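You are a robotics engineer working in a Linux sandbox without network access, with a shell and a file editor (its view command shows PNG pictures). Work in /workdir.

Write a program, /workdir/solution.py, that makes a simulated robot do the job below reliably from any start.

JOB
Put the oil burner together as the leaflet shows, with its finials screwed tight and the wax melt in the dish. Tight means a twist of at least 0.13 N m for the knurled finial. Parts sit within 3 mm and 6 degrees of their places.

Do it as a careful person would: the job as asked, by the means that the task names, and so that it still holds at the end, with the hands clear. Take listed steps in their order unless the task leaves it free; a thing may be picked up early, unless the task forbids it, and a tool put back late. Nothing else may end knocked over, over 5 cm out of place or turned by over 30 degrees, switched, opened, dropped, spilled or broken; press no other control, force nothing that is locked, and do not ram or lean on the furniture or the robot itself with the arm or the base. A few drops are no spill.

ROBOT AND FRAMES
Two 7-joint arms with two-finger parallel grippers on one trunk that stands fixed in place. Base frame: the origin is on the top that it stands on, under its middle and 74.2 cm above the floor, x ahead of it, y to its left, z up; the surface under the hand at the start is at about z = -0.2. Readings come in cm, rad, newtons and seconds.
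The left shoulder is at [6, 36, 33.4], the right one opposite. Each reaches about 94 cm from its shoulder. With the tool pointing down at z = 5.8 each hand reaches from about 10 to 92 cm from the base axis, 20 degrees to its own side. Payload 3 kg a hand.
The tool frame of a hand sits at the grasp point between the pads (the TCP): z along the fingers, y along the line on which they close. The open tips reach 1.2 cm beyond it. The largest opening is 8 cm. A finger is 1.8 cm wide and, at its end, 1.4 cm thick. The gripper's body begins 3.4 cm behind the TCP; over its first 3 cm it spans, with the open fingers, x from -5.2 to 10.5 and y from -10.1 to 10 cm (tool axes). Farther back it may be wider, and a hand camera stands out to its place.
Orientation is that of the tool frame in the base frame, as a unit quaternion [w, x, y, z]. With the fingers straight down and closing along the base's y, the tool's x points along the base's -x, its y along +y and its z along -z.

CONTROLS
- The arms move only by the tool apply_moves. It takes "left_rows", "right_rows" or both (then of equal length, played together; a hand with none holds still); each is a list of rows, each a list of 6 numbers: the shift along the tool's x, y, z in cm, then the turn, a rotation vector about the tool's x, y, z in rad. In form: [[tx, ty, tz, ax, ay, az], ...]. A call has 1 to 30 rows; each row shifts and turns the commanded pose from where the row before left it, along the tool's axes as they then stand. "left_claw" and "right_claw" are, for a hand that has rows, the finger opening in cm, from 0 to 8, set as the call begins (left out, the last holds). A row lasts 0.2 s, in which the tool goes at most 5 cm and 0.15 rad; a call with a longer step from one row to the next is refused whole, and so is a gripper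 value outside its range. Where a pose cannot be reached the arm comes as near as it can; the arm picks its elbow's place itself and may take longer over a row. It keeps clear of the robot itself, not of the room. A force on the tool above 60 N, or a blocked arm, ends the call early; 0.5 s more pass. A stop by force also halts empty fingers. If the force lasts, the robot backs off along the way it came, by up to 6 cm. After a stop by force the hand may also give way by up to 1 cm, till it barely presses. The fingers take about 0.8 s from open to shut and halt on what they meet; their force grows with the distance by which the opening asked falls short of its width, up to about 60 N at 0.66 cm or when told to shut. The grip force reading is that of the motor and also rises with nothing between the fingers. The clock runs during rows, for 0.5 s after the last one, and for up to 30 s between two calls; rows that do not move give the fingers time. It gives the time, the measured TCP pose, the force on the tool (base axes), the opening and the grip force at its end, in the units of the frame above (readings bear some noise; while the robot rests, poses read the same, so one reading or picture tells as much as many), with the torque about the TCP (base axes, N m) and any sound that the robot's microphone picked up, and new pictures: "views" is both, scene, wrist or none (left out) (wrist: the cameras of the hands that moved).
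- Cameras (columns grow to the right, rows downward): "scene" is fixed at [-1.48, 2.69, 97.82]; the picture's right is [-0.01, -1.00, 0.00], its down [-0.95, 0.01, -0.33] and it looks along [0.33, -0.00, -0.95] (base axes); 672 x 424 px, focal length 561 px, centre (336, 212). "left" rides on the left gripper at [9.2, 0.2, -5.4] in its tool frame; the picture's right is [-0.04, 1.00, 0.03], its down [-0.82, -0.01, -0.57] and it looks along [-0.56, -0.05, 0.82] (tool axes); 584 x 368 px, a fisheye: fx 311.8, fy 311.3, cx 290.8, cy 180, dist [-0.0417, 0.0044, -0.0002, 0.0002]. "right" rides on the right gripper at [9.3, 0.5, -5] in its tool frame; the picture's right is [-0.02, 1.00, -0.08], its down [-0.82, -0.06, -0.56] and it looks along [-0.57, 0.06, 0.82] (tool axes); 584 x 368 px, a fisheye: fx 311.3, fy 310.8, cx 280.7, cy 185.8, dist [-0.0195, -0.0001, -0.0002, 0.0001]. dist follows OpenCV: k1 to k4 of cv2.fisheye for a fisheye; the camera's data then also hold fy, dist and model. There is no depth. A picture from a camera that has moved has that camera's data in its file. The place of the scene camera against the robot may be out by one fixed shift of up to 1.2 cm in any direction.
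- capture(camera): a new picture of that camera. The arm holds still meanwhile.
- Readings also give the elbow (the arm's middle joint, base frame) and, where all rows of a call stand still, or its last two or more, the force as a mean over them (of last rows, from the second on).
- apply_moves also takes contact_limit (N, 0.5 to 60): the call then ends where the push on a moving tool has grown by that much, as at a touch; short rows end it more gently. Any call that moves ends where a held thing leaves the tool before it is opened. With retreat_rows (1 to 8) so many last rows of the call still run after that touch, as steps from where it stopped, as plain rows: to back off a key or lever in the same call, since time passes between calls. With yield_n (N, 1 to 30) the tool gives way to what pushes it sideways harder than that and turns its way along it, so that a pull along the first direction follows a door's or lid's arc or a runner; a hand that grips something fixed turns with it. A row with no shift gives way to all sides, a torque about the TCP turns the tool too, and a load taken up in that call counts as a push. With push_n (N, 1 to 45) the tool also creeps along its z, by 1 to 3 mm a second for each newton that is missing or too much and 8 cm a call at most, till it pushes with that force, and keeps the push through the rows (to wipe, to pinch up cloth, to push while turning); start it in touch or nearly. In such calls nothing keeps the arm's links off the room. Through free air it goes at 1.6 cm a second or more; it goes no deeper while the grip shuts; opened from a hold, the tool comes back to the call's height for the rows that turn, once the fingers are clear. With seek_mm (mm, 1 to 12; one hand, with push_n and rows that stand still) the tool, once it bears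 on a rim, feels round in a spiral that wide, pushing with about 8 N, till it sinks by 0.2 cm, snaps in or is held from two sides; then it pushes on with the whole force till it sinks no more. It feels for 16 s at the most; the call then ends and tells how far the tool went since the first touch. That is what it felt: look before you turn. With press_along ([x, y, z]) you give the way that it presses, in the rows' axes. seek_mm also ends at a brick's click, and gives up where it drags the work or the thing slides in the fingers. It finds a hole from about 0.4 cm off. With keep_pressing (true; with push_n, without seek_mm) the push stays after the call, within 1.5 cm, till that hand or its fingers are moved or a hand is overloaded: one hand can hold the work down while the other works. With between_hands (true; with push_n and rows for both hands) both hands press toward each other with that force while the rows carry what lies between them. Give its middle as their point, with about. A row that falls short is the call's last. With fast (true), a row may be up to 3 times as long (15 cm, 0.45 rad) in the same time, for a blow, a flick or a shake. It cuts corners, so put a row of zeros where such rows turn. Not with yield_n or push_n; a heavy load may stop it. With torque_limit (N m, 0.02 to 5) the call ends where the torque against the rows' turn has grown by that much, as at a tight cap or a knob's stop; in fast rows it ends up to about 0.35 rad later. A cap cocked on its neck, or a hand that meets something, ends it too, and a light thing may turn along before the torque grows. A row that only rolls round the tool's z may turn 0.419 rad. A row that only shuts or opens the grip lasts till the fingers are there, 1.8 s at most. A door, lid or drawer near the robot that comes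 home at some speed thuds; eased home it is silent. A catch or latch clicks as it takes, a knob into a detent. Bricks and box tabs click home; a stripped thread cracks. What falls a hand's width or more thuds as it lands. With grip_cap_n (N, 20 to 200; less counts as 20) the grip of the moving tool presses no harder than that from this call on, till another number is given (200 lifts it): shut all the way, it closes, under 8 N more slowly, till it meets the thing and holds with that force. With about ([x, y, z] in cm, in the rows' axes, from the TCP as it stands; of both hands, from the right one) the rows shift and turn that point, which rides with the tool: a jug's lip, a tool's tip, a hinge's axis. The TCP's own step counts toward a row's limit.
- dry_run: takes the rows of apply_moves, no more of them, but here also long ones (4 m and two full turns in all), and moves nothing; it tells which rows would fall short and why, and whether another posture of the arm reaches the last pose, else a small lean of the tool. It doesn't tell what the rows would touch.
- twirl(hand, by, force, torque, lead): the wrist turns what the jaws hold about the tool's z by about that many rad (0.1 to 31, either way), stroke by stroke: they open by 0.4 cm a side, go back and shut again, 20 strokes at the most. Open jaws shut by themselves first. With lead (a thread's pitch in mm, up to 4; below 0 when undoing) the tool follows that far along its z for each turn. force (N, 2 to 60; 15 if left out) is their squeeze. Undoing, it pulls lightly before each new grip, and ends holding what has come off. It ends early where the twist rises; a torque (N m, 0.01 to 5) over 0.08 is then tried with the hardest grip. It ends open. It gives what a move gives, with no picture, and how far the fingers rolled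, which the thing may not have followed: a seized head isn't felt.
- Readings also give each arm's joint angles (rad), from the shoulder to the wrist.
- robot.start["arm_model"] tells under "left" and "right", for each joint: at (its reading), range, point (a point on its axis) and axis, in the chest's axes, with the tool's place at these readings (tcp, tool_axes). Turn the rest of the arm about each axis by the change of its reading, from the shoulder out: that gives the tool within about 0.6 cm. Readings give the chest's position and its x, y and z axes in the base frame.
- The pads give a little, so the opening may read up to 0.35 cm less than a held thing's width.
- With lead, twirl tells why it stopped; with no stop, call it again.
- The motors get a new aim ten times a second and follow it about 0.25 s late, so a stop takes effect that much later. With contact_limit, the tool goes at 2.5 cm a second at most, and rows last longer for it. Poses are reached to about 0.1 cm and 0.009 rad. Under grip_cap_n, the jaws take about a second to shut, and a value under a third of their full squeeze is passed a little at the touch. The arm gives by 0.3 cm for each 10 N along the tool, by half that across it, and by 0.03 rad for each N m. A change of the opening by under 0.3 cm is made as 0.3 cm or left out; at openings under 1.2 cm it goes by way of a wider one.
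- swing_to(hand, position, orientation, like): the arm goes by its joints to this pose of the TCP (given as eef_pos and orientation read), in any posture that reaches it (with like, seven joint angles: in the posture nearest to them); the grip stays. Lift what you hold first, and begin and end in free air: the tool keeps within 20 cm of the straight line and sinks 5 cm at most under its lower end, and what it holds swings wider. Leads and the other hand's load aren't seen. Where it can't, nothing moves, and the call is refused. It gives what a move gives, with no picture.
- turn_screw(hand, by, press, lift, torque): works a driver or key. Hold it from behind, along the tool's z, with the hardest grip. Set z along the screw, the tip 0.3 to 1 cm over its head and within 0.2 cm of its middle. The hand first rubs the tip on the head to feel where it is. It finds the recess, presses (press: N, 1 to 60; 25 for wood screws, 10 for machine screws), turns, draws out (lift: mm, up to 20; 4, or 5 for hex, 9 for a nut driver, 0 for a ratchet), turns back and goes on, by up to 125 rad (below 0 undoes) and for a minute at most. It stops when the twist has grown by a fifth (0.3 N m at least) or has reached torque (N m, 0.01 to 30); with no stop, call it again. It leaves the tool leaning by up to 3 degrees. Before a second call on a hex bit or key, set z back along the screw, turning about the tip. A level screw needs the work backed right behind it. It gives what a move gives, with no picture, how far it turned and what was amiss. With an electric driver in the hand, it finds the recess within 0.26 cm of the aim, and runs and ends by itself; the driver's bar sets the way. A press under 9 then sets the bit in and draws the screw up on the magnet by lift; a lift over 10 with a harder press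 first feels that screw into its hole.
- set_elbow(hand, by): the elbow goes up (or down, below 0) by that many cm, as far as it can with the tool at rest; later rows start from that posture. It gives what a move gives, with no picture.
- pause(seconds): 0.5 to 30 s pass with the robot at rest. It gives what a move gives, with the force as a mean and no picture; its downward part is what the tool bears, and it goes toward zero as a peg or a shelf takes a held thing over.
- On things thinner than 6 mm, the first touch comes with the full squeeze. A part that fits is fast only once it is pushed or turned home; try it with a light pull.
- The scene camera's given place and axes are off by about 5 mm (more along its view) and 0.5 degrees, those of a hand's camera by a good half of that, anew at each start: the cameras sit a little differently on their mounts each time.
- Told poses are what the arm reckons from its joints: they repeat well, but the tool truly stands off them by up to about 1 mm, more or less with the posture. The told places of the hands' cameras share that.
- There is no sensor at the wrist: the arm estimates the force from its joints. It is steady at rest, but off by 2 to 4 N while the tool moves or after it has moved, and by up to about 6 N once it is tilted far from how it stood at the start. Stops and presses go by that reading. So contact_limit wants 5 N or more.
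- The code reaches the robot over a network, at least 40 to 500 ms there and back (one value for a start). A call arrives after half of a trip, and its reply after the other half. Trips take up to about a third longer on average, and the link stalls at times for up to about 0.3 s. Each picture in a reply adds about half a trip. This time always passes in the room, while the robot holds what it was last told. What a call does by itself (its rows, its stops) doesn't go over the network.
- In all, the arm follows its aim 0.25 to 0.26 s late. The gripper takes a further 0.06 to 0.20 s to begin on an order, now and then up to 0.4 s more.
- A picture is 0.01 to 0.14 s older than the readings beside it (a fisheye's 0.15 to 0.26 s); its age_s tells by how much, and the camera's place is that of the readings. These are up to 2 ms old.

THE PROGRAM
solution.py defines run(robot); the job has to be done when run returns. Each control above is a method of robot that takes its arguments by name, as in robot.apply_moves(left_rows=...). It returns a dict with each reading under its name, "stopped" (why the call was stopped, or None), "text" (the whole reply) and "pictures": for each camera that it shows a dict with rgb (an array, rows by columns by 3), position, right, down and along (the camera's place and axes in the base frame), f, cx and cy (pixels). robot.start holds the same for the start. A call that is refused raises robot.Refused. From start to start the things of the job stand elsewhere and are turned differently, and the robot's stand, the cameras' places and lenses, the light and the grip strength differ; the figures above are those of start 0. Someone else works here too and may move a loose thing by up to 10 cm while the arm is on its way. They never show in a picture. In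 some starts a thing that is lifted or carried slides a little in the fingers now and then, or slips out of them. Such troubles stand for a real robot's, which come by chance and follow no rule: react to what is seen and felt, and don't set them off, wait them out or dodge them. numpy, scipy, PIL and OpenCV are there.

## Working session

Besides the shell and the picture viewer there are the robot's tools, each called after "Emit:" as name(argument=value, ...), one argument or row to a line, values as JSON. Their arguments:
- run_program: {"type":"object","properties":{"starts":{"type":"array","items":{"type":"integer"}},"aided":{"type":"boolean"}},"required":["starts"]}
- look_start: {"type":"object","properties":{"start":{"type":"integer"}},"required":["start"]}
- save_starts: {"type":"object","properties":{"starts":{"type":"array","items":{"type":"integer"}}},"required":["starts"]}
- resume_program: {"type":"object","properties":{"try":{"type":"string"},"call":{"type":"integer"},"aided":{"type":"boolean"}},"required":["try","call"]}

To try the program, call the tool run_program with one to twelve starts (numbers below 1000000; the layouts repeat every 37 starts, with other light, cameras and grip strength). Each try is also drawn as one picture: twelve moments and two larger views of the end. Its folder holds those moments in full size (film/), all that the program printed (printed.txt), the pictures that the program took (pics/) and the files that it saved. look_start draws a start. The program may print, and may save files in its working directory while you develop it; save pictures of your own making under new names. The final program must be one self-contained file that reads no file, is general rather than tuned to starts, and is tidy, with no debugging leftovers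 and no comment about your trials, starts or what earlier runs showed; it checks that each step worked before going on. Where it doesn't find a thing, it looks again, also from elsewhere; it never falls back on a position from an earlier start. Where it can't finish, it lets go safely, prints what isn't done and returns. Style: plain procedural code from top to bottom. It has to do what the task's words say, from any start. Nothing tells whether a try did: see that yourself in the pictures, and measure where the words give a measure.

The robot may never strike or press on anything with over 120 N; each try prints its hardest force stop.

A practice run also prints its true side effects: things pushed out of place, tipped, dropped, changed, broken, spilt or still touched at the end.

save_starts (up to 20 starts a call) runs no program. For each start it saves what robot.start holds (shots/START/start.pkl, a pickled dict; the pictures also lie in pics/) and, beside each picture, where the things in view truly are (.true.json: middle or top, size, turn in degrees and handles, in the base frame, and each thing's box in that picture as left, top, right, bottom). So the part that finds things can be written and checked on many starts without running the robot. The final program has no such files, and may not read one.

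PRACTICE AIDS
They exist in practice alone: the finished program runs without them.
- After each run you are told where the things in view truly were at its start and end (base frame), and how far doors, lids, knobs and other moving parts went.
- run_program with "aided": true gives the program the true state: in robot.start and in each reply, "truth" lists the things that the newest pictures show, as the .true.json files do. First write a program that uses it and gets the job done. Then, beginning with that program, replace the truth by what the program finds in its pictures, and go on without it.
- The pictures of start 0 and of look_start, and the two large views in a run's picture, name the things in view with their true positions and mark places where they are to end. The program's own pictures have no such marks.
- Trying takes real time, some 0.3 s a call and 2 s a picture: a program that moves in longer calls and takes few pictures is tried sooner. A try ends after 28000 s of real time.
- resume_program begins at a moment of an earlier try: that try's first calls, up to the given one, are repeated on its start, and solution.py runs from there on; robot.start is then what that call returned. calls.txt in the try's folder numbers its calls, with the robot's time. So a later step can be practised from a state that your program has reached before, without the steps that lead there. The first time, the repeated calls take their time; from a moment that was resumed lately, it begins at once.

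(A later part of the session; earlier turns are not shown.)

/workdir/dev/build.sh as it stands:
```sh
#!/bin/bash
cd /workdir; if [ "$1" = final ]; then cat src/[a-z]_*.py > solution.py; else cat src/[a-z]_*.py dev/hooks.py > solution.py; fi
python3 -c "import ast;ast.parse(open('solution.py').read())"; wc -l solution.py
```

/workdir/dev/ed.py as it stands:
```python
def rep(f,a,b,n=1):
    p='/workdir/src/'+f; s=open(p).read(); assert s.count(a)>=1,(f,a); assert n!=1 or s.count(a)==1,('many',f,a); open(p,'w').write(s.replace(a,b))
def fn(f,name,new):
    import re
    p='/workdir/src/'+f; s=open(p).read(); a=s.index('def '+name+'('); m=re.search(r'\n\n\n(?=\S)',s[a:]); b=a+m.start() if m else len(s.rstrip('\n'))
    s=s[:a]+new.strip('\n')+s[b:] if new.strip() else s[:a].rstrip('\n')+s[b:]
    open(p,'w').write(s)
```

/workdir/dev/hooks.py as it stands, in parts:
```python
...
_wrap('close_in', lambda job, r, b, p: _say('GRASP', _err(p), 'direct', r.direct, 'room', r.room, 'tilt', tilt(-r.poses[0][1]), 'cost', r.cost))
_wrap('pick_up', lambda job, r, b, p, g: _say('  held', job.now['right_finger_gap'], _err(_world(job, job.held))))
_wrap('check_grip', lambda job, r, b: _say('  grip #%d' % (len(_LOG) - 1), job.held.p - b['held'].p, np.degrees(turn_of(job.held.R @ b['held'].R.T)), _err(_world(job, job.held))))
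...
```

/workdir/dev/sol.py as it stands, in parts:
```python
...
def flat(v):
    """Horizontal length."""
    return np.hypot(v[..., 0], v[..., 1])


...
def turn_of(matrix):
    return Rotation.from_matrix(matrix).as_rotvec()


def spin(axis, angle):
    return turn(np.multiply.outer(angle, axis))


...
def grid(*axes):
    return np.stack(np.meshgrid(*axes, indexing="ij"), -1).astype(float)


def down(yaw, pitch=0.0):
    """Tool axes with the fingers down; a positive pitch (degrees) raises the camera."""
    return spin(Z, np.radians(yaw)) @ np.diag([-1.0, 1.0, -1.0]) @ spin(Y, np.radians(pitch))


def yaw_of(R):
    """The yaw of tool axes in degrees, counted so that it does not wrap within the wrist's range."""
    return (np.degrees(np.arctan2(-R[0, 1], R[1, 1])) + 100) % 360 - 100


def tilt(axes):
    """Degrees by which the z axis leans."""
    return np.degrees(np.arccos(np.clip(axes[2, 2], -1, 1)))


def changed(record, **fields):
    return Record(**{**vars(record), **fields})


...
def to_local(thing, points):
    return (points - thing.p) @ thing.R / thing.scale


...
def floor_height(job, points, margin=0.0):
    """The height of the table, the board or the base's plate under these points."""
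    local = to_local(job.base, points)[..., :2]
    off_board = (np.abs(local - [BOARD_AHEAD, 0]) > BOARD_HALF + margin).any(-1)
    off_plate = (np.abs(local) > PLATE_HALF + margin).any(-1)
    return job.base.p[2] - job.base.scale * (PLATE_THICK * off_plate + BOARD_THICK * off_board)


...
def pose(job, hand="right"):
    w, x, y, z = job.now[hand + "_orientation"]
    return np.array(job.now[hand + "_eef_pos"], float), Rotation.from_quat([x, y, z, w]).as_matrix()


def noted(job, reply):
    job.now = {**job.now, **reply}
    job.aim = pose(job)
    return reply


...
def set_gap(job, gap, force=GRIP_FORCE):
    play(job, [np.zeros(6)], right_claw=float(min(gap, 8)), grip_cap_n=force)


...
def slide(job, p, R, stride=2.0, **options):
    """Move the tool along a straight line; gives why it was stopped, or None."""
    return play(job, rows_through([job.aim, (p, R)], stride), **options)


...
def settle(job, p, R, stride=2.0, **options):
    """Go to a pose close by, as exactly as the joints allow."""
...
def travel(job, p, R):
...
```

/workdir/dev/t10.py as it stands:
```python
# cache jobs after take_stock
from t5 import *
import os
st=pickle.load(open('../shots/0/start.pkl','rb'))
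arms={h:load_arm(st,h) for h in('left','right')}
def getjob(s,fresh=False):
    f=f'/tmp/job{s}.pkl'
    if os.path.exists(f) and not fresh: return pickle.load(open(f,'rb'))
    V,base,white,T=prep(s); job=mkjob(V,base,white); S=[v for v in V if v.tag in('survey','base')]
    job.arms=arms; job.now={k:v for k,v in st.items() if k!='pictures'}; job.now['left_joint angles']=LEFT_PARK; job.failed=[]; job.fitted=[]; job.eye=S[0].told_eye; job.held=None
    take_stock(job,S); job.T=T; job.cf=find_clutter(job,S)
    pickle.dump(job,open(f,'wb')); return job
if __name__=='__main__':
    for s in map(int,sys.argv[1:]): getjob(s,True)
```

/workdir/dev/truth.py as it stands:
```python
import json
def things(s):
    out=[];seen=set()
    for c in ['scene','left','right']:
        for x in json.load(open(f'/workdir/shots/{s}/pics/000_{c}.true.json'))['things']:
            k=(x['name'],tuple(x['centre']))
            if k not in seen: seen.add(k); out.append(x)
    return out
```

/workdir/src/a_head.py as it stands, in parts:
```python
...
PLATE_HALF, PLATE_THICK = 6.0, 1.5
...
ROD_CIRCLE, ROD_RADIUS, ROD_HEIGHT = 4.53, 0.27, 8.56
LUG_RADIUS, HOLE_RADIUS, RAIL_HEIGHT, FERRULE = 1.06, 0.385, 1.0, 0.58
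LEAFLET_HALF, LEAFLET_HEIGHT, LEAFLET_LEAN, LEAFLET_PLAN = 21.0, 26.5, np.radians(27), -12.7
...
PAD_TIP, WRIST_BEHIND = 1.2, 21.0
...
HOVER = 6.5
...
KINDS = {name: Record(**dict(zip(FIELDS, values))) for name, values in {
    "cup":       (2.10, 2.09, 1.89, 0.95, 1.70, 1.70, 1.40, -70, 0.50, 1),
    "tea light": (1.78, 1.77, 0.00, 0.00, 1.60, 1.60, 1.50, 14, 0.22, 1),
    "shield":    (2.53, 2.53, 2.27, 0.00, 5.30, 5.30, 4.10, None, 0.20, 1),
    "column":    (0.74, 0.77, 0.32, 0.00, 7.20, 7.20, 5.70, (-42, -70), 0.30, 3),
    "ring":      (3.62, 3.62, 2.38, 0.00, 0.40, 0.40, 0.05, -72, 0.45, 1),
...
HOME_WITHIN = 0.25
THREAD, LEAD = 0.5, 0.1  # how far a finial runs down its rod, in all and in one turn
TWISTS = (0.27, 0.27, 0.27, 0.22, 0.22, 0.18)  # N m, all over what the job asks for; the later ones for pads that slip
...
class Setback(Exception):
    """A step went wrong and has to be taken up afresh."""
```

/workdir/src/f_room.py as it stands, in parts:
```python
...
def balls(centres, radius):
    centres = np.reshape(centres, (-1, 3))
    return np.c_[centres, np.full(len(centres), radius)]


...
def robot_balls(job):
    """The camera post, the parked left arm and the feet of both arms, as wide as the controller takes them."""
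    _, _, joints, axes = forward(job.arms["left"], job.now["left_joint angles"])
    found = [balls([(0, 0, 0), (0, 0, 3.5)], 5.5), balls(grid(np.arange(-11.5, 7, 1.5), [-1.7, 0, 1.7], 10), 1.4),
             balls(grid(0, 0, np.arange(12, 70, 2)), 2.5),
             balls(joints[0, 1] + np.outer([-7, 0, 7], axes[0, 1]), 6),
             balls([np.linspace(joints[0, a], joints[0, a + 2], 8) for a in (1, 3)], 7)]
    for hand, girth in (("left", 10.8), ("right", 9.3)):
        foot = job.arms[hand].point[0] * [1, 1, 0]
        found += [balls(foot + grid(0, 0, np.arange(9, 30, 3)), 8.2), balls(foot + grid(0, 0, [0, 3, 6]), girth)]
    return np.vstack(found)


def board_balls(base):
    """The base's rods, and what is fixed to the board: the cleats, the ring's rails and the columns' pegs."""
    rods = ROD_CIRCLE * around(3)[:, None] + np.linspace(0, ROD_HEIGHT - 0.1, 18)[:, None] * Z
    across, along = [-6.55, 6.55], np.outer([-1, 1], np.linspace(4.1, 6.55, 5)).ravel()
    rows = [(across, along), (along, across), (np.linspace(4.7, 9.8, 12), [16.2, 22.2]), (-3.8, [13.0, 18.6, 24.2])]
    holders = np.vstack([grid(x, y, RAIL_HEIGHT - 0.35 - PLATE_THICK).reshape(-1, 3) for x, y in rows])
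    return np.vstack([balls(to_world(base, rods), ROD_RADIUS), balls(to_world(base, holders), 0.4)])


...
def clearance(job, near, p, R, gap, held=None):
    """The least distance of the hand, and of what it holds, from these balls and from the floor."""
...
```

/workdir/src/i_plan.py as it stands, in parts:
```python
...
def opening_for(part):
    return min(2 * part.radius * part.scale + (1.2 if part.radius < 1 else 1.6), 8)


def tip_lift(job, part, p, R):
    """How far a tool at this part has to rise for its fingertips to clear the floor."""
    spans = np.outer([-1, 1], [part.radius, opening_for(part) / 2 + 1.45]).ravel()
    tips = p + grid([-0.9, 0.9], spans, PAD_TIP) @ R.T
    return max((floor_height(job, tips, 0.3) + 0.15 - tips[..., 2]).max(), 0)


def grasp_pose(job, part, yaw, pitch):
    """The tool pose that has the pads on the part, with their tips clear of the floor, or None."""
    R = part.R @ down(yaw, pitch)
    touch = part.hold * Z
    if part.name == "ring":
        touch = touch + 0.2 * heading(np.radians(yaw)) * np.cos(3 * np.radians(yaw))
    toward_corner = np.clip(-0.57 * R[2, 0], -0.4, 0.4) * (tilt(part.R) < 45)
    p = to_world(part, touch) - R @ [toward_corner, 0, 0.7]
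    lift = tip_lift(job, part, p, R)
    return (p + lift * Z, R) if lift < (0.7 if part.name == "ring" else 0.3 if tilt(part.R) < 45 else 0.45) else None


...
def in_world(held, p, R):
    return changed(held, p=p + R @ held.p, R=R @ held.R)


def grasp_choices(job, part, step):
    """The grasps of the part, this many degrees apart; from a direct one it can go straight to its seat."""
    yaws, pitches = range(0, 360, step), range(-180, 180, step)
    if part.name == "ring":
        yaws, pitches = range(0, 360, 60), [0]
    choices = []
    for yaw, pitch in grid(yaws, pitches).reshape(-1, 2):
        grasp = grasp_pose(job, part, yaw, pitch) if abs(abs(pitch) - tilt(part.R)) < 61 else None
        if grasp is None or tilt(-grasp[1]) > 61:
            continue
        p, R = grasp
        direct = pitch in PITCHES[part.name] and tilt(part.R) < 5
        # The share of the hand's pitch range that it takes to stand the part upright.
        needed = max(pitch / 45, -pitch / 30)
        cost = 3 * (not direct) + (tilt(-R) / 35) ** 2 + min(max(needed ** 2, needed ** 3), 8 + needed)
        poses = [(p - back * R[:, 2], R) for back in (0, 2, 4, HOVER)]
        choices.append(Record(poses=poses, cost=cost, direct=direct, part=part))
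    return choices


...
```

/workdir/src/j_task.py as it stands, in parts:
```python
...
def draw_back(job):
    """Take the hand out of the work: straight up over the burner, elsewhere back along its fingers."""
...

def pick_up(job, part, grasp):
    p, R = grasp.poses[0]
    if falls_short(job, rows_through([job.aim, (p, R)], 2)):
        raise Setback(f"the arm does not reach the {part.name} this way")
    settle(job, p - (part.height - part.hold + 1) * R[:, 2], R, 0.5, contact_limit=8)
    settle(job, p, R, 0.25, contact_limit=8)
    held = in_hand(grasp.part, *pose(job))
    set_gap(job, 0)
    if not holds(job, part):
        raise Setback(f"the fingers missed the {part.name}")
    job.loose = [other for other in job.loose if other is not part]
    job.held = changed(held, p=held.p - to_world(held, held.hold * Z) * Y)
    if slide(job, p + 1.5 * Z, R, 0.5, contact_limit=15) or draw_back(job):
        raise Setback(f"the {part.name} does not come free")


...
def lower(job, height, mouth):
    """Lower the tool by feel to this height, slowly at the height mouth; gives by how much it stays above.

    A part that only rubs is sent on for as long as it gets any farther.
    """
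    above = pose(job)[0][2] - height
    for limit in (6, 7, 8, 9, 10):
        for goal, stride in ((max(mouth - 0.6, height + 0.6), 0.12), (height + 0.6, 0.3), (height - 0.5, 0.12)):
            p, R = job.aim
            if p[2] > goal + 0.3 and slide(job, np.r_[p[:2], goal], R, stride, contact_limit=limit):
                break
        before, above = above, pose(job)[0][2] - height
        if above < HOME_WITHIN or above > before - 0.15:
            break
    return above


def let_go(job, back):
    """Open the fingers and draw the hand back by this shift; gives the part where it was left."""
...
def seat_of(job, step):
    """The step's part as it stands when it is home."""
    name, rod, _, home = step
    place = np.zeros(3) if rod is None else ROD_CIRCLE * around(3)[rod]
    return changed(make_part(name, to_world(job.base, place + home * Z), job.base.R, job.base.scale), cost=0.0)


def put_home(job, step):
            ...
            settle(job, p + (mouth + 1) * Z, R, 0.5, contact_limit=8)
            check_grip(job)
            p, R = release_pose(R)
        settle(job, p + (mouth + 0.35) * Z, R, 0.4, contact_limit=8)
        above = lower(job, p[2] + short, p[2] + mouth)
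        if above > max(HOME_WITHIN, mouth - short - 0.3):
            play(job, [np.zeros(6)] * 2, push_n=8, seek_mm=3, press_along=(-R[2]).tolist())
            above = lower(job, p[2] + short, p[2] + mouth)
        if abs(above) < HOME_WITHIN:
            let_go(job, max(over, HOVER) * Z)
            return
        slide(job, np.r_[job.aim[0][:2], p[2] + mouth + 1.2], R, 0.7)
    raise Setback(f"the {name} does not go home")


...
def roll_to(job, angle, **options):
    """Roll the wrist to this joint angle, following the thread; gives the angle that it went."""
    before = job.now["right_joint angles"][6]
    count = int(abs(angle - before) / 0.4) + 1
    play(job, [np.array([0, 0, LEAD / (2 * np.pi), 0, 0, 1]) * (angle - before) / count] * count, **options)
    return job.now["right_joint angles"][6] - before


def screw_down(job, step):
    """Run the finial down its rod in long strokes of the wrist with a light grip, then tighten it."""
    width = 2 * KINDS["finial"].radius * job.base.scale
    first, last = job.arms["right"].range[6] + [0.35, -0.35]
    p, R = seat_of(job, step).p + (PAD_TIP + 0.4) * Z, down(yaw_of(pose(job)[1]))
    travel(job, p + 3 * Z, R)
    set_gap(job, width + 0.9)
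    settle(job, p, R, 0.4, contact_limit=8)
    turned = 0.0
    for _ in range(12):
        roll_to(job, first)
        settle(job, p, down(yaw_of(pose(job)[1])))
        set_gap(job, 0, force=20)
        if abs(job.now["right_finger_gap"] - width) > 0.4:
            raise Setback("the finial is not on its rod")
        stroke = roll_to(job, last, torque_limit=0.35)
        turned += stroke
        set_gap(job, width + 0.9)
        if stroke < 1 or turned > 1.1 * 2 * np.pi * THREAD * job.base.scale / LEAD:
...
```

```bash
cd /workdir/dev
cat > x.py <<'E'
from ed import *
rep('a_head.py','LUG_RADIUS, HOLE_RADIUS, RAIL_HEIGHT, FERRULE = 1.06, 0.385, 1.0, 0.58','LUG_RADIUS, HOLE_RADIUS, FERRULE = 1.06, 0.385, 0.58\nRAIL_HEIGHT, RAILS_ASIDE, RAILS_APART = 1.0, 19.2, 6.0')
rep('f_room.py','''    rows = [(across, along), (along, across), (np.linspace(4.7, 9.8, 12), [16.2, 22.2]), (-3.8, [13.0, 18.6, 24.2])]
    holders = np.vstack([grid(x, y, RAIL_HEIGHT - 0.35 - PLATE_THICK)''','''    rails = np.linspace(4.7, 9.8, 12), RAILS_ASIDE + np.array([-0.5, 0.5]) * RAILS_APART
    rows = [(across, along), (along, across), rails, (-3.8, [13.0, 18.6, 24.2])]
    holders = np.vstack([grid(x, y, RAIL_HEIGHT - 0.5 - PLATE_THICK)''')
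rep('f_room.py','''        found += [balls(foot + grid(0, 0, np.arange(9, 30, 3)), 8.2), balls(foot + grid(0, 0, [0, 3, 6]), girth)]
''','''        found += [balls(foot + grid(0, 0, [0, 3, 6]), girth), balls(foot + 12 * Z, 10),
                  balls(foot + grid(0, 0, np.arange(15, 30, 3)), 8.2)]
''')
fn('i_plan.py','tip_lift','''
def tip_lift(job, part, p, R):
    """How far a tool at this part has to rise for its fingertips and its back block to clear the floor."""
    spans = np.outer([-1, 1], [part.radius, opening_for(part) / 2 + 1.45]).ravel()
    lowest = p + np.vstack([grid([-0.9, 0.9], spans, PAD_TIP).reshape(-1, 3), [-5.35, 0, -5.55]]) @ R.T
    return max((floor_height(job, lowest, 0.3) + 0.15 - lowest[:, 2]).max(), 0)
''')
rep('i_plan.py','''    return (p + lift * Z, R) if lift < (0.7 if part.name == "ring" else 0.3 if tilt(part.R) < 45 else 0.45) else None''',
'''    if part.name == "ring" and clearance(job, board_balls(job.base), p, R, 2 * part.radius * part.scale) < -0.05:
        lift = max(lift, 0.55)
    return (p + lift * Z, R, lift) if lift < (0.7 if part.name == "ring" else 0.45) else None''')
rep('i_plan.py','''    """The tool pose that has the pads on the part, with their tips clear of the floor, or None."""''','''    """The tool pose that has the pads on the part, and how far it is raised to clear what is below; or None."""''')
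rep('i_plan.py','''        p, R = grasp
''','''        p, R, lift = grasp
''')
rep('i_plan.py','cost = 3 * (not direct) + (tilt(-R) / 35) ** 2 + min(','cost = 3 * (not direct) + 25 * lift ** 2 + (tilt(-R) / 35) ** 2\n        cost += min(')
rep('j_task.py','def pick_up(job, part, grasp):\n','def take_hold(job, part, grasp):\n')
rep('j_task.py','''    if slide(job, p + 1.5 * Z, R, 0.5, contact_limit=15) or draw_back(job):
        raise Setback(f"the {part.name} does not come free")
''','''

def square_up(job):
    """Slide a ring that only the fingertips hold square onto its rails, where the fingers get down beside them.

    Gives whether it did so and let go of the ring.
    """
    ring = in_world(job.held, *job.aim)
    _, aside, above = to_local(job.base, ring.p) - [0, RAILS_ASIDE, RAIL_HEIGHT - PLATE_THICK]
    skew = (turn_of(job.base.R.T @ ring.R)[2] + np.pi / 6) % (np.pi / 3) - np.pi / 6
    if job.held.p[2] < PAD_TIP - 0.15 or abs(above) > 0.3 or abs(aside) + abs(skew) < 0.15:
        return False
    R = spin(Z, -skew) @ job.aim[1]
    slide(job, ring.p - aside * job.base.R[:, 1] - R @ job.held.p, R, 0.3, contact_limit=8)
    ring = let_go(job, HOVER * Z)
    job.loose.append(changed(ring, rest=ring))
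    return True
''')
rep('j_task.py','''    pick_up(job, part, grasp)
''','''    take_hold(job, part, grasp)
    if name == "ring" and square_up(job):
        return False
    if slide(job, job.aim[0] + 1.5 * Z, job.aim[1], 0.5, contact_limit=15) or draw_back(job):
        raise Setback(f"the {name} does not come free")
''')
rep('j_task.py','''    above = pose(job)[0][2] - height
    for limit in (6, 7, 8, 9, 10):''','''    above = np.inf
    for limit in (6, 7, 8, 9, 10):''')
rep('j_task.py','if abs(above) < HOME_WITHIN:\n','if abs(above) < HOME_WITHIN and flat(pose(job)[0] - p) < 0.55:\n')
fn('j_task.py','screw_down','''
def tighten(job, p, torque, by):
    """Twirl the finial between the open fingers, which stand at p; gives whether its twist rose to this torque."""
    roll_to(job, job.arms["right"].range[6, 0] + 1.85)
    settle(job, p, down(yaw_of(pose(job)[1])))
    set_gap(job, job.now["right_finger_gap"], force=200)
    reply = noted(job, job.robot.twirl(hand="right", by=by, force=40, torque=torque, lead=10 * LEAD))
    return "rose to the torque" in reply["text"]


def screw_down(job, step):
    """Run the finial down its rod in long strokes of the wrist with a light grip, then tighten it."""
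    width = 2 * KINDS["finial"].radius * job.base.scale
    first, last = job.arms["right"].range[6] + [0.35, -0.35]
    p, R = seat_of(job, step).p + (PAD_TIP + 0.4) * Z, down(yaw_of(pose(job)[1]))
    travel(job, p + 3 * Z, R)
    set_gap(job, width + 0.9)
    settle(job, p, R, 0.4, contact_limit=8)
    turned = 0.0
    for _ in range(12):
        roll_to(job, first)
        settle(job, p, down(yaw_of(pose(job)[1])))
        set_gap(job, 0, force=20)
        if abs(job.now["right_finger_gap"] - width) > 0.4:
            raise Setback("the finial is not on its rod")
        stroke = roll_to(job, last, torque_limit=0.35)
        turned += stroke
        set_gap(job, width + 0.9)
        if stroke < 1 or turned > 2 * np.pi * THREAD * job.base.scale / LEAD:
            break
    for twist in TWISTS:
        if tighten(job, p, twist, 4):
            tighten(job, p, twist + 0.05, 0.6)
            slide(job, p + HOVER * Z, job.aim[1], 1.5)
            return
    raise Setback("the finial does not come tight")
''')
rep('j_task.py','''    for _ in range(12):
        try:''','''    for _ in range(20):
        try:''')
E
python3 x.py; sed -i "s/_wrap('pick_up'/_wrap('square_up', lambda job, r, b: _say('  square', r, b['held'].p))\n_wrap('take_hold'/" hooks.py; ./build.sh; cat load.py; cat t12.py
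```

```text
1661 solution.py
import glob,types,sys,time
m=types.ModuleType('sol'); src=''.join(open(f).read() for f in sorted(glob.glob('/workdir/src/[a-z]_*.py')))
if open('/workdir/dev/sol.py').read()!=src: open('/workdir/dev/sol.py','w').write(src)
from sol import *
np.set_printoptions(precision=2,suppress=True,linewidth=220)
# planner on true layouts
from t11 import *
from truth import things
def truejob(s):
    Ts=things(s); K={}
    for t in Ts: K.setdefault(kind(t['name']),[]).append(t)
    l=K['leaflet'][0]; z0=l['foot_top_z'][0]; b=([t for t in Ts if 'board' in t['name']]+[None])[0]
    if b is not None: R=spin(Z,np.radians((b['yaw']+45)%90-45)); P=np.r_[b['centre'][:2],z0+2.35]-R@[BOARD_AHEAD,0,0]
    else:
        c=np.array(min(K['column'],key=lambda t:t['centre'][1])['centre']); R=spin(Z,np.radians((l['yaw']+45)%90-45)); P=np.r_[c[:2],z0+2.35]-R@[-3.8,13,0]
    base=Record(p=P,R=R,scale=1.,bare=True)
    if s in CAL: base=getjob(s).base
    job=Record(base=base,arms=arms,now={k:v for k,v in st.items() if k!='pictures'},fitted=[],held=None,eye=np.array([9.3,.5,-5]),loose=[])
    job.now['left_joint angles']=LEFT_PARK; job.failed=[]
    l=K['leaflet'][0]; Rl=spin(Z,np.radians((l['yaw']+45)%90-45))
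    job.leaflet=Record(p=np.r_[l['centre'][:2],z0]-9.65*Rl[:,0],R=Rl@spin(Y,LEAFLET_LEAN),scale=1.)
    for k in KINDS:
        for t in K.get(k,[]):
            p=on_floor(job,np.array(t['centre'],float))
            if k=='ring': job.loose.append(make_part(k,p+Z,spin(Z,np.random.rand()*6),1.))
            else: job.loose.append(make_part(k,p,np.eye(3),1.))
    ground=on_floor(job,grid(np.arange(9,70,1.5),np.arange(-66,62,1.5),0)); cells=ground+np.arange(0,30,1.5)[:,None]*Z; filled=np.zeros(cells.shape[:3],bool)
    for k,ts in K.items():
        for o in ts:
            if k in KINDS or k in('base','leaflet') or o is b or 'size' not in o: continue
            filled|=(np.abs((cells-o['centre'])@spin(Z,np.radians(o.get('yaw') or 0)))<np.array(o['size'])/2+[0,0,8]).all(-1)
    filled|=cells[...,1]<-56
    job.cf=cells,filled; pass
    job.room=np.vstack([robot_balls(job),leaflet_balls(job.leaflet),clutter_balls(cells,filled,job.loose)])
    return job
if __name__=='__main__':
  for s in map(int,sys.argv[1:]):
    try: job=truejob(s)
    except Exception as e: print(s,'skip',e); continue
    o=f'{s} n{len(job.loose)}:'
    for step in STEPS:
        if not any(p.name==step[0] for p in job.loose): continue
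        p=easiest(job,step[0]); g=plan_grasp(job,p)
        if g is None: print(s,'NONE',p.name,p.p); why(job,p)
        job.loose=[q for q in job.loose if q is not p]
        if g is not None:
            h=job.held=in_hand(p,*g.poses[0])
            if not g.direct or g.room<.5: o+=f' | {p.name}{p.p[:2].round()} r{g.room:.1f} p{np.degrees(np.arctan2(h.R[0,2],-h.R[2,2])):.0f}'
            try:
                if not g.direct:
                    r=plan_release(job,free_spots(job,h),(-20,-10,0,10,20)); q=make_part(p.name,r.seat.p,np.eye(3),1.); g=plan_grasp(job,q); o+=f'->{q.p[:2].round()}'+('' if g and g.direct else ' BAD')
                    job.held=in_hand(q,*g.poses[0])
                r=plan_release(job,[seat_of(job,step)])
                if r.room<.3: o+=f' [rel {p.name} {r.room:.2f}]'
            except Setback as e: o+=f' !!{e}'
        job.held=None; job.fitted.append(seat_of(job,step))
    print(o,flush=True)
```

```bash
cd /workdir && cat src/c_view.py src/d_fit.py src/e_find.py
```

```text
# ---------------------------------------------------------------- pictures

def make_view(picture, p, R, gap):
    """A picture with the pose of the tool, and the camera's told place on the tool."""
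    rgb = picture["rgb"].astype(np.float32)
    light = np.log(cv2.GaussianBlur(rgb, (0, 0), 0.8) + 6)
    axes = np.array([picture["right"], picture["down"], picture["along"]], float)
    return Record(tone=np.sqrt(rgb), tint=light[..., [0, 2]] - light[..., [1]], p=p, R=R, gap=gap,
                  told_eye=(np.array(picture["position"]) - p) @ R, told_axes=axes @ R,
                  focal=np.array([picture["f"], picture["fy"]]), dist=picture["dist"],
                  centre=np.array([picture["cx"], picture["cy"]]))


def aimed(view, mount):
    """The view with its camera put right by the mount's shift and turn."""
    return changed(view, eye=view.p + view.R @ (view.told_eye + mount[:3]),
                   axes=view.told_axes @ turn(mount[3:]).T @ view.R.T)


def masked(view):
    """The view with a mask of the pixels that the hand and the lens rim leave open."""
    clear = np.ones(view.tone.shape[:2], np.float32)
    for side in (-1, 1):
        for profile in ([(0, 1.2), (1.5, 1.2), (1.5, -0.6), (0, -0.6)],
                        [(0.8, -0.6), (1.5, 0), (2.7, -2.2), (2.7, -4), (1, -4)]):
            corners = np.array([(x, side * (view.gap / 2 + y), z) for y, z in profile for x in (-1, 1)])
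            hull = cv2.convexHull(pixels(view, view.p + corners @ view.R.T).astype(np.int32))
            cv2.fillConvexPoly(clear, hull, 0)
    rows, columns = np.indices(clear.shape)
    clear[np.hypot(columns - view.centre[0], rows - view.centre[1]) > 1.02 * view.focal[0]] = 0
    return changed(view, clear=cv2.erode(clear, np.ones((9, 9)), borderValue=0))


def pixels(view, points):
    v = (points - view.eye) @ view.axes.T
    radius = np.maximum(flat(v), 1e-9)
    angle = np.arctan2(radius, v[..., 2])
    bent = angle * np.polyval(np.r_[view.dist[::-1], 1], np.minimum(angle, 1.3) ** 2)
    return view.centre + view.focal * v[..., :2] * (bent / radius)[..., None]


def sample(image, spots):
    """The image's values at these pixel positions, zero outside it."""
    count = spots.size // 2
    table = np.zeros((count // 1024 + 1, 1024, 2), np.float32)
    table.reshape(-1, 2)[:count] = spots.reshape(-1, 2)
    values = cv2.remap(image, table, None, cv2.INTER_LINEAR)
    return values.reshape(table.size // 2, -1)[:count].reshape(spots.shape[:-1] + image.shape[2:])


def mean_over_views(views, images, points):
    """The mean of what the views show at these points, and how many of them see each."""
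    total, count = 0.0, 0.0
    for view, image in zip(views, images):
        spots = pixels(view, points)
        seen = sample(view.clear, spots)
        total, count = total + (sample(image, spots).T * seen.T).T, count + seen
    return (total.T / np.maximum(count, 1).T).T, count


def median_tint(views, points):
    tints = []
    for view in views:
        spots = pixels(view, points)
        tints.append(sample(view.tint, spots)[sample(view.clear, spots) > 0.5])
    return np.median(np.concatenate(tints), axis=0)


# ---------------------------------------------------------------- fitting outlines

def circle(centre, radius, spokes):
    """Edge points, each a row of its place and its direction."""
    return np.hstack([centre + radius * spokes, np.cross(Z, spokes)])


def flanks(centre, radius, heights, eye):
    """The two edges of an upright cylinder as seen from the eye."""
    toward = eye - centre
    half = np.arccos(min(radius / flat(toward), 1))
    sides = heading(np.arctan2(toward[1], toward[0]) + np.array([half, -half]))
    return np.array([np.r_[centre + radius * side + h * Z, way * Z]
                     for side, way in zip(sides, (1, -1)) for h in heights])


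def base_outline(base, eye):
    edges = [[np.r_[PLATE_HALF * side + t * np.cross(Z, side), np.cross(Z, side)]
              for side in around(4) for t in np.linspace(-3.2, 3.2, 14)]]
    if base.bare:
        wire = circle(GALLERY_HEIGHT * Z, GALLERY_RADIUS, around(40))
        across = np.hstack([GALLERY_WIRE * unit(np.cross(wire[:, 3:], wire[:, :3] - eye)), np.zeros((40, 3))])
        edges += [wire + across, wire - across]
        edges += [flanks(ROD_CIRCLE * spoke, ROD_RADIUS, np.linspace(0.5, 8.2, 16), eye) for spoke in around(3)]
    return np.vstack(edges)


def rim(centre, radius, thickness, spokes, eye, hole=False):
    """The edge of a flat piece: the lower one where its wall shows, else the upper one."""
    edges = circle(centre, radius, spokes)
    shows = (((eye - edges[:, :3]) * spokes).sum(1) > 0) != hole
    edges[:, 2] += thickness * ~shows
    edges[:, 3:] *= -1 if hole else 1
    return edges


def ring_outline(ring, eye):
    edges = [rim(0, ring.bore, ring.height, around(36), eye, hole=True)]
    for angle in np.radians([0, 120, 240]):
        lug = ROD_CIRCLE * heading(angle)
        edges += [rim(0, ring.radius, ring.height, heading(angle + np.linspace(0.35, 1.75, 12)), eye),
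                  rim(lug, LUG_RADIUS, ring.height, heading(angle + np.linspace(-2, 2, 12)), eye),
                  rim(lug, HOLE_RADIUS, ring.height, around(6), eye, hole=True)]
    return np.vstack(edges)


def round_outline(part, eye):
    spokes = around(int(16 + 10 * part.radius))
    near = spokes @ eye > part.radius
    glass = part.name == "shield"
    edges = [circle(part.low * Z, part.radius, spokes[near | (eye[2] < part.low) | glass])]
    if near.any():
        heights = np.arange(part.low + 0.15, part.high - 0.1, 0.3)
        edges.append(flanks(np.zeros(3), part.radius, heights, eye))
    if part.name == "column":
        edges += [circle(height * Z, part.radius, spokes[near]) for height in (FERRULE, part.height - FERRULE)]
    if part.name == "finial":
        middle = (part.height - part.top) * Z
        sight = unit(eye - middle)
        side = unit(np.cross(sight, Z + 1e-6 * X))
        outward = spokes @ [side, np.cross(sight, side), sight]
        dome = np.hstack([middle + part.top * outward, np.cross(sight, outward)])
        edges.append(dome[outward[:, 2] > 0])
    else:
        edges.append(circle(part.high * Z, part.top, spokes[near | (eye[2] > part.high) | glass]))
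        if part.bore and eye[2] > part.high:
            edges.append(circle(part.high * Z, part.bore, spokes[::2]))
    return np.vstack(edges)


def make_part(name, p, R, scale):
    return changed(KINDS[name], name=name, p=p, R=R, scale=scale,
                   outline=ring_outline if name == "ring" else round_outline)


def trace(view, thing):
    """The thing's edge points in its own frame, their pixels, and the normals there."""
    edges = thing.outline(thing, to_local(thing, view.eye))
    spots = pixels(view, to_world(thing, edges[:, :3]))
    along = unit(pixels(view, to_world(thing, edges[:, :3] + 0.01 * edges[:, 3:])) - spots)
    return edges[:, :3], spots, along[:, ::-1] * [-1, 1]


def strips(spots, normals, steps):
    """For each spot a strip of pixels, four wide, at these steps along its normal."""
    return (spots[:, None, None] + steps[:, None, None] * normals[:, None, None]
            + np.arange(-1.5, 2)[:, None] * (normals[:, ::-1] * [-1, 1])[:, None, None])


def nearest_edges(view, spots, normals, reach):
    """How far along its normal each spot lies from a sharp edge, and the weight of that edge."""
    steps = np.arange(-reach - 1, reach + 1.01, 0.25)
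    profiles = sample(view.tone, strips(spots, normals, steps)).mean(2)
    slope = 4 * np.linalg.norm(ndimage.gaussian_filter1d(profiles, 2.5, axis=1, order=1), axis=2)
    before, here, after = slope[:, :-2], slope[:, 1:-1], slope[:, 2:]
    merit = (here >= before) * (here > after) * np.sqrt(here) * np.exp(-0.85 * (steps[1:-1] / reach) ** 2)
    best = np.arange(len(spots)), merit.argmax(1)
    between = (before - after)[best] / (2 * (before - 2 * here + after)[best] - 1e-9)
    weight = np.minimum(here[best] / 0.4, 1) * (merit[best] > 0) * sample(view.clear, spots)
    return steps[1:-1][best[1]] + 0.25 * np.clip(between, -1, 1), weight


def nudged(thing, by):
    return changed(thing, p=thing.p + by[:3], R=turn(by[3:6]) @ thing.R, scale=thing.scale + by[6])


def fit_edges(views, thing, spread, reaches, mount=None):
    """Draw the thing's outline onto the edges in the views.

    spread says how free its shift, turn and scale are, then the camera's mount if one is given.
    Gives the thing and the mount.
    """
    spread = np.array(spread, float)
    free = np.flatnonzero(spread)

    def state(values):
        by = np.zeros(13)
        by[free] = values * spread[free]
        if mount is None:
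            return nudged(thing, by), None, views
        return nudged(thing, by), mount + by[7:], [aimed(view, mount + by[7:]) for view in views]

    def across(values, traces):
        moved, _, seen_from = state(values)
        return np.concatenate([((pixels(view, to_world(moved, points)) - spots) * normals).sum(1)
                               for view, (points, spots, normals) in zip(seen_from, traces)])

    values = np.zeros(len(free))
    for reach in reaches:
        moved, _, seen_from = state(values)
        traces = [trace(view, moved) for view in seen_from]
        offset, weight = np.hstack([nearest_edges(view, spots, normals, reach)
                                    for view, (_, spots, normals) in zip(views, traces)])
        slopes = np.stack([across(values + 0.001 * axis, traces) / 0.001 for axis in np.eye(len(free))], 1)
        step = np.zeros(len(free))
        for tolerance in np.geomspace(reach / 2, max(0.4, reach / 6), 6):
            trust = weight ** 2 / (1 + ((offset - slopes @ step) / tolerance) ** 2) / 4
            step = np.linalg.solve(slopes.T * trust @ slopes + np.eye(len(free)), slopes.T @ (trust * offset) - values)
        values = values + step
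    return state(values)[:2]


def edge_share(views, thing):
    """The share of the thing's visible outline that lies along edges, however faint."""
    hits, seen = 0.0, 1e-9
    for view in views:
        _, spots, normals = trace(view, thing)
        offset, _ = nearest_edges(view, spots, normals, 3)
        patches = sample(view.tone, strips(spots + offset[:, None] * normals, normals, np.arange(-1.5, 2)))
        across, along = [((patches.mean(axis).transpose(0, 2, 1) @ [-1, -1, 1, 1]) ** 2).sum(1) for axis in (2, 1)]
        clear = sample(view.clear, spots)
        hits += (clear * np.exp(-0.3 * offset ** 2) * (across - along) / (across + along + 0.2)).sum()
        seen += clear.sum()
    return hits / seen


# ---------------------------------------------------------------- board and base

def find_board(views, white):
    """A first guess of the burner's base from the green board that it sits on, or None."""
    points = grid(np.arange(5, 60, 0.4), np.arange(-55, 58, 0.4), 0.4)[:, :, 0]
    greens = [(((view.tint - white).sum(2) < -0.15) & (view.tint[..., 0] - white[0] < -0.07)).astype(np.float32)
              for view in views]
    green = ndimage.gaussian_filter(mean_over_views(views, greens, points)[0], 2)
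    window = grid(np.arange(-85, 86), np.arange(-85, 86)) * 0.4
    best, base = 0.5, None
    for R in spin(Z, np.radians(np.arange(-25, 25.1, 0.5))):
        shape = (np.abs(window @ R[:2, :2]) < BOARD_HALF - 0.5).all(2)
        cover = cv2.filter2D(green, -1, shape / shape.sum(), borderType=cv2.BORDER_CONSTANT)
        if cover.max() > best:
            best, middle = cover.max(), points.reshape(-1, 3)[cover.argmax()]
            base = Record(p=middle + R @ [-BOARD_AHEAD, 0, PLATE_THICK], R=R, scale=1.0,
                          outline=base_outline, bare=True)
    return base


def calibrate(views, base):
    """Fit the bare base and the camera's true mount together, starting from the brass gallery."""
    shifts = grid(np.arange(-2.5, 2.5, 0.1), np.arange(-2.5, 2.5, 0.1), GALLERY_HEIGHT).reshape(-1, 3)
    sightings = []
    for view in views:
        spots = [pixels(view, base.p + shifts[:, None] + (GALLERY_RADIUS + out) * around(24)) for out in (0, -0.7, 0.7)]
        on, inside, outside = [sample(view.tint[..., 0] - view.tint[..., 1], ring) for ring in spots]
        score = (np.clip(on - np.maximum(inside, outside), -0.3, 0.3) * sample(view.clear, spots[0])).mean(1)
        if score.max() > 0.1:
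            sightings.append((view, pixels(view, base.p + shifts[score.argmax()])))

    def misses(values):
        centre = base.p + values[:3] + GALLERY_HEIGHT * Z
        return np.concatenate([pixels(aimed(view, values[3:]), centre) - spot for view, spot in sightings]
                              + [values / np.repeat([2, 0.4, 0.01], 3)])

    values = least_squares(misses, np.zeros(9), loss="soft_l1").x
    spread = [0.5, 0.5, 0.5, 0, 0, 0.03, 0.03] + [0.3] * 3 + [0.01] * 3
    return fit_edges(views, changed(base, p=base.p + values[:3]), spread, (6, 5, 4, 3, 2, 2), values[3:])


# ---------------------------------------------------------------- finding parts

def floor_height(job, points, margin=0.0):
    """The height of the table, the board or the base's plate under these points."""
    local = to_local(job.base, points)[..., :2]
    off_board = (np.abs(local - [BOARD_AHEAD, 0]) > BOARD_HALF + margin).any(-1)
    off_plate = (np.abs(local) > PLATE_HALF + margin).any(-1)
    return job.base.p[2] - job.base.scale * (PLATE_THICK * off_plate + BOARD_THICK * off_board)


def on_floor(job, points):
    return points * [1, 1, 0] + floor_height(job, points)[..., None] * Z


def middle_of(part):
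    return to_world(part, part.height / 2 * Z)


def coloured(job, view, name):
    """The view with a map of how much each pixel looks like this kind of part."""
    kind, tint = KINDS[name], view.tint - job.white
    if kind.hue is None:
        # The glass only warms what lies behind it; across the board's green, table and board read alike.
        warmth = tint @ unit(job.green[::-1] * [-1, 1]) / kind.vivid
        colour = np.clip(warmth, -1, 2.5)
    else:
        hue = np.degrees(np.arctan2(tint[..., 1:], tint[..., :1]))
        off = np.abs((hue - kind.hue + 180) % 360 - 180).min(2)
        colour = np.clip(2 * flat(tint) / kind.vivid - 1, 0, 1) * np.clip((32 - off) / 14, 0, 1)
    colour = colour.astype(np.float32)
    tone = np.dstack([view.tone, 2 * colour]) if kind.hue is None else view.tone
    return changed(view, colour=colour, tone=tone)


def outside_by(part, points):
    """Roughly how far these points lie outside the part's material."""
    local = to_local(part, points)
    sideways = flat(local) - part.radius
    if part.name == "ring":
        lugs = flat(local[..., None, :] - ROD_CIRCLE * around(3)).min(-1) - LUG_RADIUS
        sideways = np.minimum(np.maximum(sideways, part.bore - flat(local)), lugs)
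    return np.maximum(sideways, np.abs(local[..., 2] - part.height / 2) - part.height / 2)


def resting_poses(name, scale, fallen):
    """The ways in which such a part may rest on a floor, with its middle over the origin."""
    kind = KINDS[name]
    if name == "ring":
        foot = (0 if fallen else RAIL_HEIGHT) * Z
        return [make_part(name, foot, R, scale) for R in spin(Z, np.radians(np.arange(0, 120, 10)))]
    if fallen and kind.height > 4:
        return [make_part(name, kind.radius * Z - kind.height / 2 * R[:, 2], R, scale)
                for R in turn(around(24)[:12] * np.pi / 2)]
    return [make_part(name, np.zeros(3), np.eye(3), scale)]


def colour_guesses(job, views, name, corner, far_corner, count, fallen=False):
    """The poses in this area that best match the part's colour, the best first."""
    cell = 0.3
    points = on_floor(job, grid(*[np.arange(a - 7, b + 7, cell) for a, b in zip(corner[:2], far_corner)], 0)[:, :, 0])
    window = grid(np.arange(-23, 24) * cell, np.arange(-23, 24) * cell, 0)[:, :, 0]
    maps = [view.colour for view in views]
    if name == "shield":
        maps = [np.clip(colour, -0.5, 1) * (cv2.dilate(colour, np.ones((5, 5))) < 2.3) for colour in maps]
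    poses, slices, scores = resting_poses(name, job.base.scale, fallen), {}, []
    for pose in poses:
        shares = (0.2, 0.5, 0.8) if pose.height > 4 else (0.55,) if name in ("finial", "melt") else (0.9,)
        heights = {round(to_world(pose, share * pose.height * Z)[2], 2) for share in shares}
        score = 0.0
        for height in heights:
            if height not in slices:
                colour, seen = mean_over_views(views, maps, points + height * Z)
                slices[height] = colour * np.minimum(seen / min(len(views), 2), 1)
            distance = outside_by(pose, window + height * Z)
            inside, halo = distance < 0, (distance > 0.4) & (distance < 1.2)
            if name == "shield":
                inside &= distance > -0.6
            sides = [halo & (window @ side > 0) for side in around(4)]
            score = score + np.array([cv2.filter2D(slices[height], -1, inside / inside.sum() - side / side.sum())
                                      for side in sides])
        scores.append(score.min(0) / len(heights))
    best, which = np.max(scores, 0), np.argmax(scores, 0)
    peaks = 23 + np.argwhere(((best == ndimage.maximum_filter(best, 9)) & (best > 0.06))[23:-23, 23:-23])
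    peaks = sorted(map(tuple, peaks), key=lambda at: -best[at])[:count]
    return [changed(poses[which[at]], p=poses[which[at]].p + points[at]) for at in peaks]


def snap_to_colour(views, part, reach):
    """The part shifted to where its colour best fills its silhouette, with that contrast."""
    span = np.linspace(-reach, reach, 2 * int(reach / 0.15) + 1)
    shifts = grid(span, span, 0).reshape(-1, 3)
    total, seen = np.zeros(len(shifts)), 5.0
    for view in views:
        points, spots, normals = trace(view, part)
        beyond = ((spots - spots[:, None]) * normals[:, None]).sum(2)
        way = 1.0 * (beyond.max(1) < 0.7) - (beyond.min(1) > -0.7)
        outward = 2.5 * (way[:, None] * normals)[way != 0]
        spots = pixels(view, to_world(part, points[way != 0]) + shifts[:, None])
        contrast = np.tanh((sample(view.colour, spots - outward) - sample(view.colour, spots + outward)) / 0.4)
        clear = sample(view.clear, spots)
        total, seen = total + (contrast * clear).sum(1), seen + clear.sum(1)
    score = total / seen
    return changed(part, p=part.p + shifts[score.argmax()], colour=score.max())


def best_views(views, point, count):
    """The nearest views that show this point, if any do."""
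    showing = [view for view in views if sample(view.clear, pixels(view, point[None]))[0] > 0.5] or views
    return sorted(showing, key=lambda view: np.linalg.norm(view.eye - point))[:count]


def turned_about_middle(part, vector):
    middle = middle_of(part)
    return changed(part, p=middle + turn(vector) @ (part.p - middle), R=turn(vector) @ part.R)


def rated(views, part):
    """The part with how well colour and edges bear it out; one that is half out of sight counts less."""
    part = changed(snap_to_colour(views, part, 0), edges=edge_share(views, part))
    in_sight = max(sample(view.clear, trace(view, part)[1]).mean() for view in views)
    return changed(part, rating=(part.colour + 2 * part.edges) / 3 * min(in_sight / 0.75, 1))


def may_rest(job, part):
    """Whether the part could stay like this: it lies, or there is a step for it to lean on."""
    under = middle_of(part) + (part.radius + 0.5) * around(12)
    on_cleats = np.abs(to_local(job.base, under)[:, :2]).max(1).min() < PLATE_HALF + 1.5
    return tilt(part.R) > 70 or part.name == "ring" or on_cleats or np.ptp(floor_height(job, under)) > 0.1


def refine(job, views, guess, thorough):
    """The part's pose by its edges: as guessed if that fits, else leaning or fallen."""
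    views = best_views(views, middle_of(guess), 4)
    guess = changed(guess, rest=changed(guess, rest=None))
    is_ring = guess.name == "ring"
    level, _ = fit_edges(views, guess, [0.3, 0.3, 0.3 * is_ring, 0, 0, 0.2, 0], (5, 3, 2, 2))
    fits = [rated(views, level)]
    leans = [np.zeros(3)]
    if thorough:
        leans += list(around(6) * min(0.4, 1.2 / guess.height))
        if guess.name in ("finial", "melt"):
            leans += [axis * angle for axis in around(8) for angle in (1.0, 1.6, 2.1)]
    for lean in leans:
        free = snap_to_colour(views, turned_about_middle(level, lean), 0.45)
        free, _ = fit_edges(views, free, [0.5] * 3 + [0.25] * 3 + [0], (7, 5, 3, 2, 2))
        if np.linalg.norm(free.p - level.p) > 0.25 or tilt(level.R.T @ free.R) > 8:
            fits.append(rated(views, free))
    return max(fits, key=lambda fit: fit.rating - (0 if fit is fits[0] else 0.05 if may_rest(job, fit) else 0.22))


def search(job, views, name, corner, far_corner, fallen=False):
    """What looks like this kind of part in this area, the best first."""
    wanted = KINDS[name].count
    guesses = colour_guesses(job, views, name, corner, far_corner, 25 if name == "shield" else wanted + 6, fallen)
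    guesses = [snap_to_colour(best_views(views, middle_of(guess), 5), guess, 1.2) for guess in guesses]
    guesses = sorted(guesses, key=lambda guess: -guess.colour)[:wanted + 3]
    found = [refine(job, views, guess, False) for guess in guesses if guess.colour > 0.2]
    return sorted(found, key=lambda part: -part.rating)
```

```bash
cd /workdir/dev && ./build.sh && grep -n "def square_up\|def tighten\|def take_hold" ../solution.py && (python3 t12.py $(seq 0 2 36) > /tmp/a.txt 2>&1 & python3 t12.py $(seq 1 2 35) > /tmp/b.txt 2>&1; wait); sort -n /tmp/a.txt /tmp/b.txt | sed 's/  */ /g; s/\. / /g; s/\.\]/]/g' | cut -c1-200
```

```text
1661 solution.py
1275:def take_hold(job, part, grasp):
1289:def square_up(job):
1452:def tighten(job, p, torque, by):
 ~~~^^^^^^^
 ^^^
 if g is None: print(s,'NONE',p.name,p.p); why(job,p)
 p,R=g; qs=[posture(job.arms['right'],p-b*R[:,2],R) for b in (0,HOVER)]
 File "/workdir/dev/t11.py", line 9, in why
 File "/workdir/dev/t12.py", line 39, in <module>
0 n12: | finial[ 9 -22] r1.2 p50->[40 -9]
Traceback (most recent call last):
ValueError: too many values to unpack (expected 2)
1 NONE dish [ 17.7 -46.5 -0.59]
2 n12: | tea light[ 18 -22] r1.5 p30->[ 40 -18] | ring[36 20] r0.5 p0 | finial[ 21 -28] r1.5 p40->[ 41 -18]
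4 n12: | finial[ 52 -14] r0.2 p-20 | dish[ 19 -32] r1.5 p50->[39 -9]
6 n12: | ring[40 27] r0.3 p0 | melt[ 19 -26] r1.5 p40->[35 -7]
8 n12: | finial[ 21 -29] r1.5 p40->[ 38 -20] | finial[ 16 -24] r1.5 p40->[ 38 -20]
10 n12: | cup[15 7] r1.5 p0->[37 4] | tea light[ 20 -18] r1.5 p20->[ 38 -14] | melt[ 24 -35] r1.5 p30->[38 -8]
12 n12: | cup[ 15 -15] r1.5 p20->[ 32 -12] | melt[ 24 -34] r1.5 p30->[41 -9]
14 n12: | shield[ 12 -24] r1.5 p50->[24 -4]
16 n11: | melt[ 30 -46] r1.5 p30->[39 -9]
18 n12: | ring[36 24] r0.4 p0 | finial[ 18 -34] r0.2 p60->[ 39 -10] | dish[ 21 -22] r1.5 p30->[ 35 -12]
20 n12: | ring[36 29] r0.5 p0
22 n12: | finial[ 21 -36] r1.2 p50->[ 47 -30]
24 n12: | tea light[ 21 -25] r1.5 p30->[ 43 -18] | ring[34 18] r0.5 p0
26 n12: | dish[ 12 -23] r1.5 p50->[ 36 -14]
28 n12: | cup[12 3] r0.3 p-10 | tea light[ 18 -19] r1.5 p20->[ 36 -14]
30 n12: | shield[ 17 -25] r1.5 p40->[ 31 -13] | ring[36 19] r0.4 p0
32 n12: | ring[35 34] r0.2 p0 | melt[ 15 -21] r1.2 p30->[38 -5]
34 n12: | ring[35 23] r0.5 p0 | finial[ 52 -20] r0.4 p-20
36 n12: | shield[ 17 -44] r0.6 p50->[ 28 -19] | finial[ 24 -31] r1.5 p30->[ 43 -14]
```

```bash
cd /workdir/dev && sed -i 's/p,R=g;/p,R,_=g;/' t11.py && sed -i 's/filled|=cells\[...,1\]<-56/filled|=cells[...,1]<-float(os.environ.get("WALL",56))/; s/^from truth import things/from truth import things\nimport os/' t12.py && (WALL=70 python3 t12.py 1 15 > /tmp/a.txt 2>&1 & python3 t12.py $(seq 3 2 35) > /tmp/b.txt 2>&1; wait); cat /tmp/a.txt /tmp/b.txt | sed 's/  */ /g; s/\. / /g; s/\.\]/]/g' | cut -c1-200
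```

```text
1 n12: | cup[ 8 -16] r1.5 p30->[39 -8] | tea light[ 23 -30] r0.2 p30->[39 -8] | ring[35 10] r0.5 p0 | dish[ 18 -46] r1.5 p40->[ 39 -24]
15 n12: | cup[ 27 -28] r1.5 p20->[42 -8] | tea light[ 14 -20] r1.5 p30->[42 -8] | ring[39 10] r0.5 p0 | dish[ 17 -46] r1.5 p50->[ 41 -33]
3 n12: | ring[33 24] r0.3 p0 | finial[ 22 -28] r1.5 p30->[ 44 -18] | melt[ 54 -18] r1.2 p-20->[39 -7]
5 n12: | tea light[ 13 -18] r1.5 p30->[ 44 -27] | dish[ 20 -39] r1.5 p50->[ 39 -21]
7 n12: | cup[10 0] r0.9 p-30->[ 35 -14] | ring[37 27] r0.2 p0
9 n12: | cup[ 15 -19] r1.5 p30->[ 41 -26] | finial[ 24 -40] r1.5 p30->[ 44 -10]
11 n12: | shield[ 21 -17] r1.5 p20->[41 -6]
13 n12: | cup[ 8 -4] r1.0 p50->[ 34 -11] | finial[ 14 -20] r1.5 p30->[41 -9] | dish[ 23 -33] r1.5 p40->[ 42 -14]
15 NONE dish [ 16.7 -46.4 -0.5]
 n 46
 (20, 50, {'robot': -0.4, 'clut': -0.8})
 (20, 40, {'robot': -1.2, 'clut': -1.1})
 (10, 40, {'robot': 0.6, 'clut': -1.6})
 (10, 50, {'robot': 1.1, 'clut': -1.6})
15 n12: | cup[ 27 -28] r1.5 p20->[42 -8] | tea light[ 14 -20] r1.5 p30->[42 -8]
17 n12: | ring[36 34] r0.5 p0 | finial[ 18 -22] r1.5 p30->[35 -2]
19 n12: | dish[ 24 -46] r1.5 p40->[ 42 -29]
21 n12: | tea light[ 19 -20] r1.5 p40->[ 37 -20]
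23 n12: | tea light[10 -2] r0.9 p40->[28 -6] | melt[ 22 -31] r1.5 p40->[37 -6]
25 n12: | tea light[10 3] r0.5 p-30->[36 -5] | shield[ 13 -17] r1.5 p30->[27 -5] | ring[36 28] r0.4 p0 | finial[ 17 -24] r1.4 p40->[33 -6] | melt[ 26 -26] r1.5 p20->[39 -6]
27 n12: | finial[ 11 -22] r0.9 p40->[ 37 -10]
29 n12: | ring[35 25] r0.4 p0 | dish[ 18 -32] r1.0 p50->[ 32 -10]
31 n11: | shield[ 28 -38] r1.5 p30->[ 42 -19]
33 n12: | tea light[ 28 -31] r1.5 p20->[ 42 -34] | ring[40 12] r0.4 p0 | finial[ 20 -37] r0.3 p50->[ 43 -23]
35 skip 'leaflet'
```

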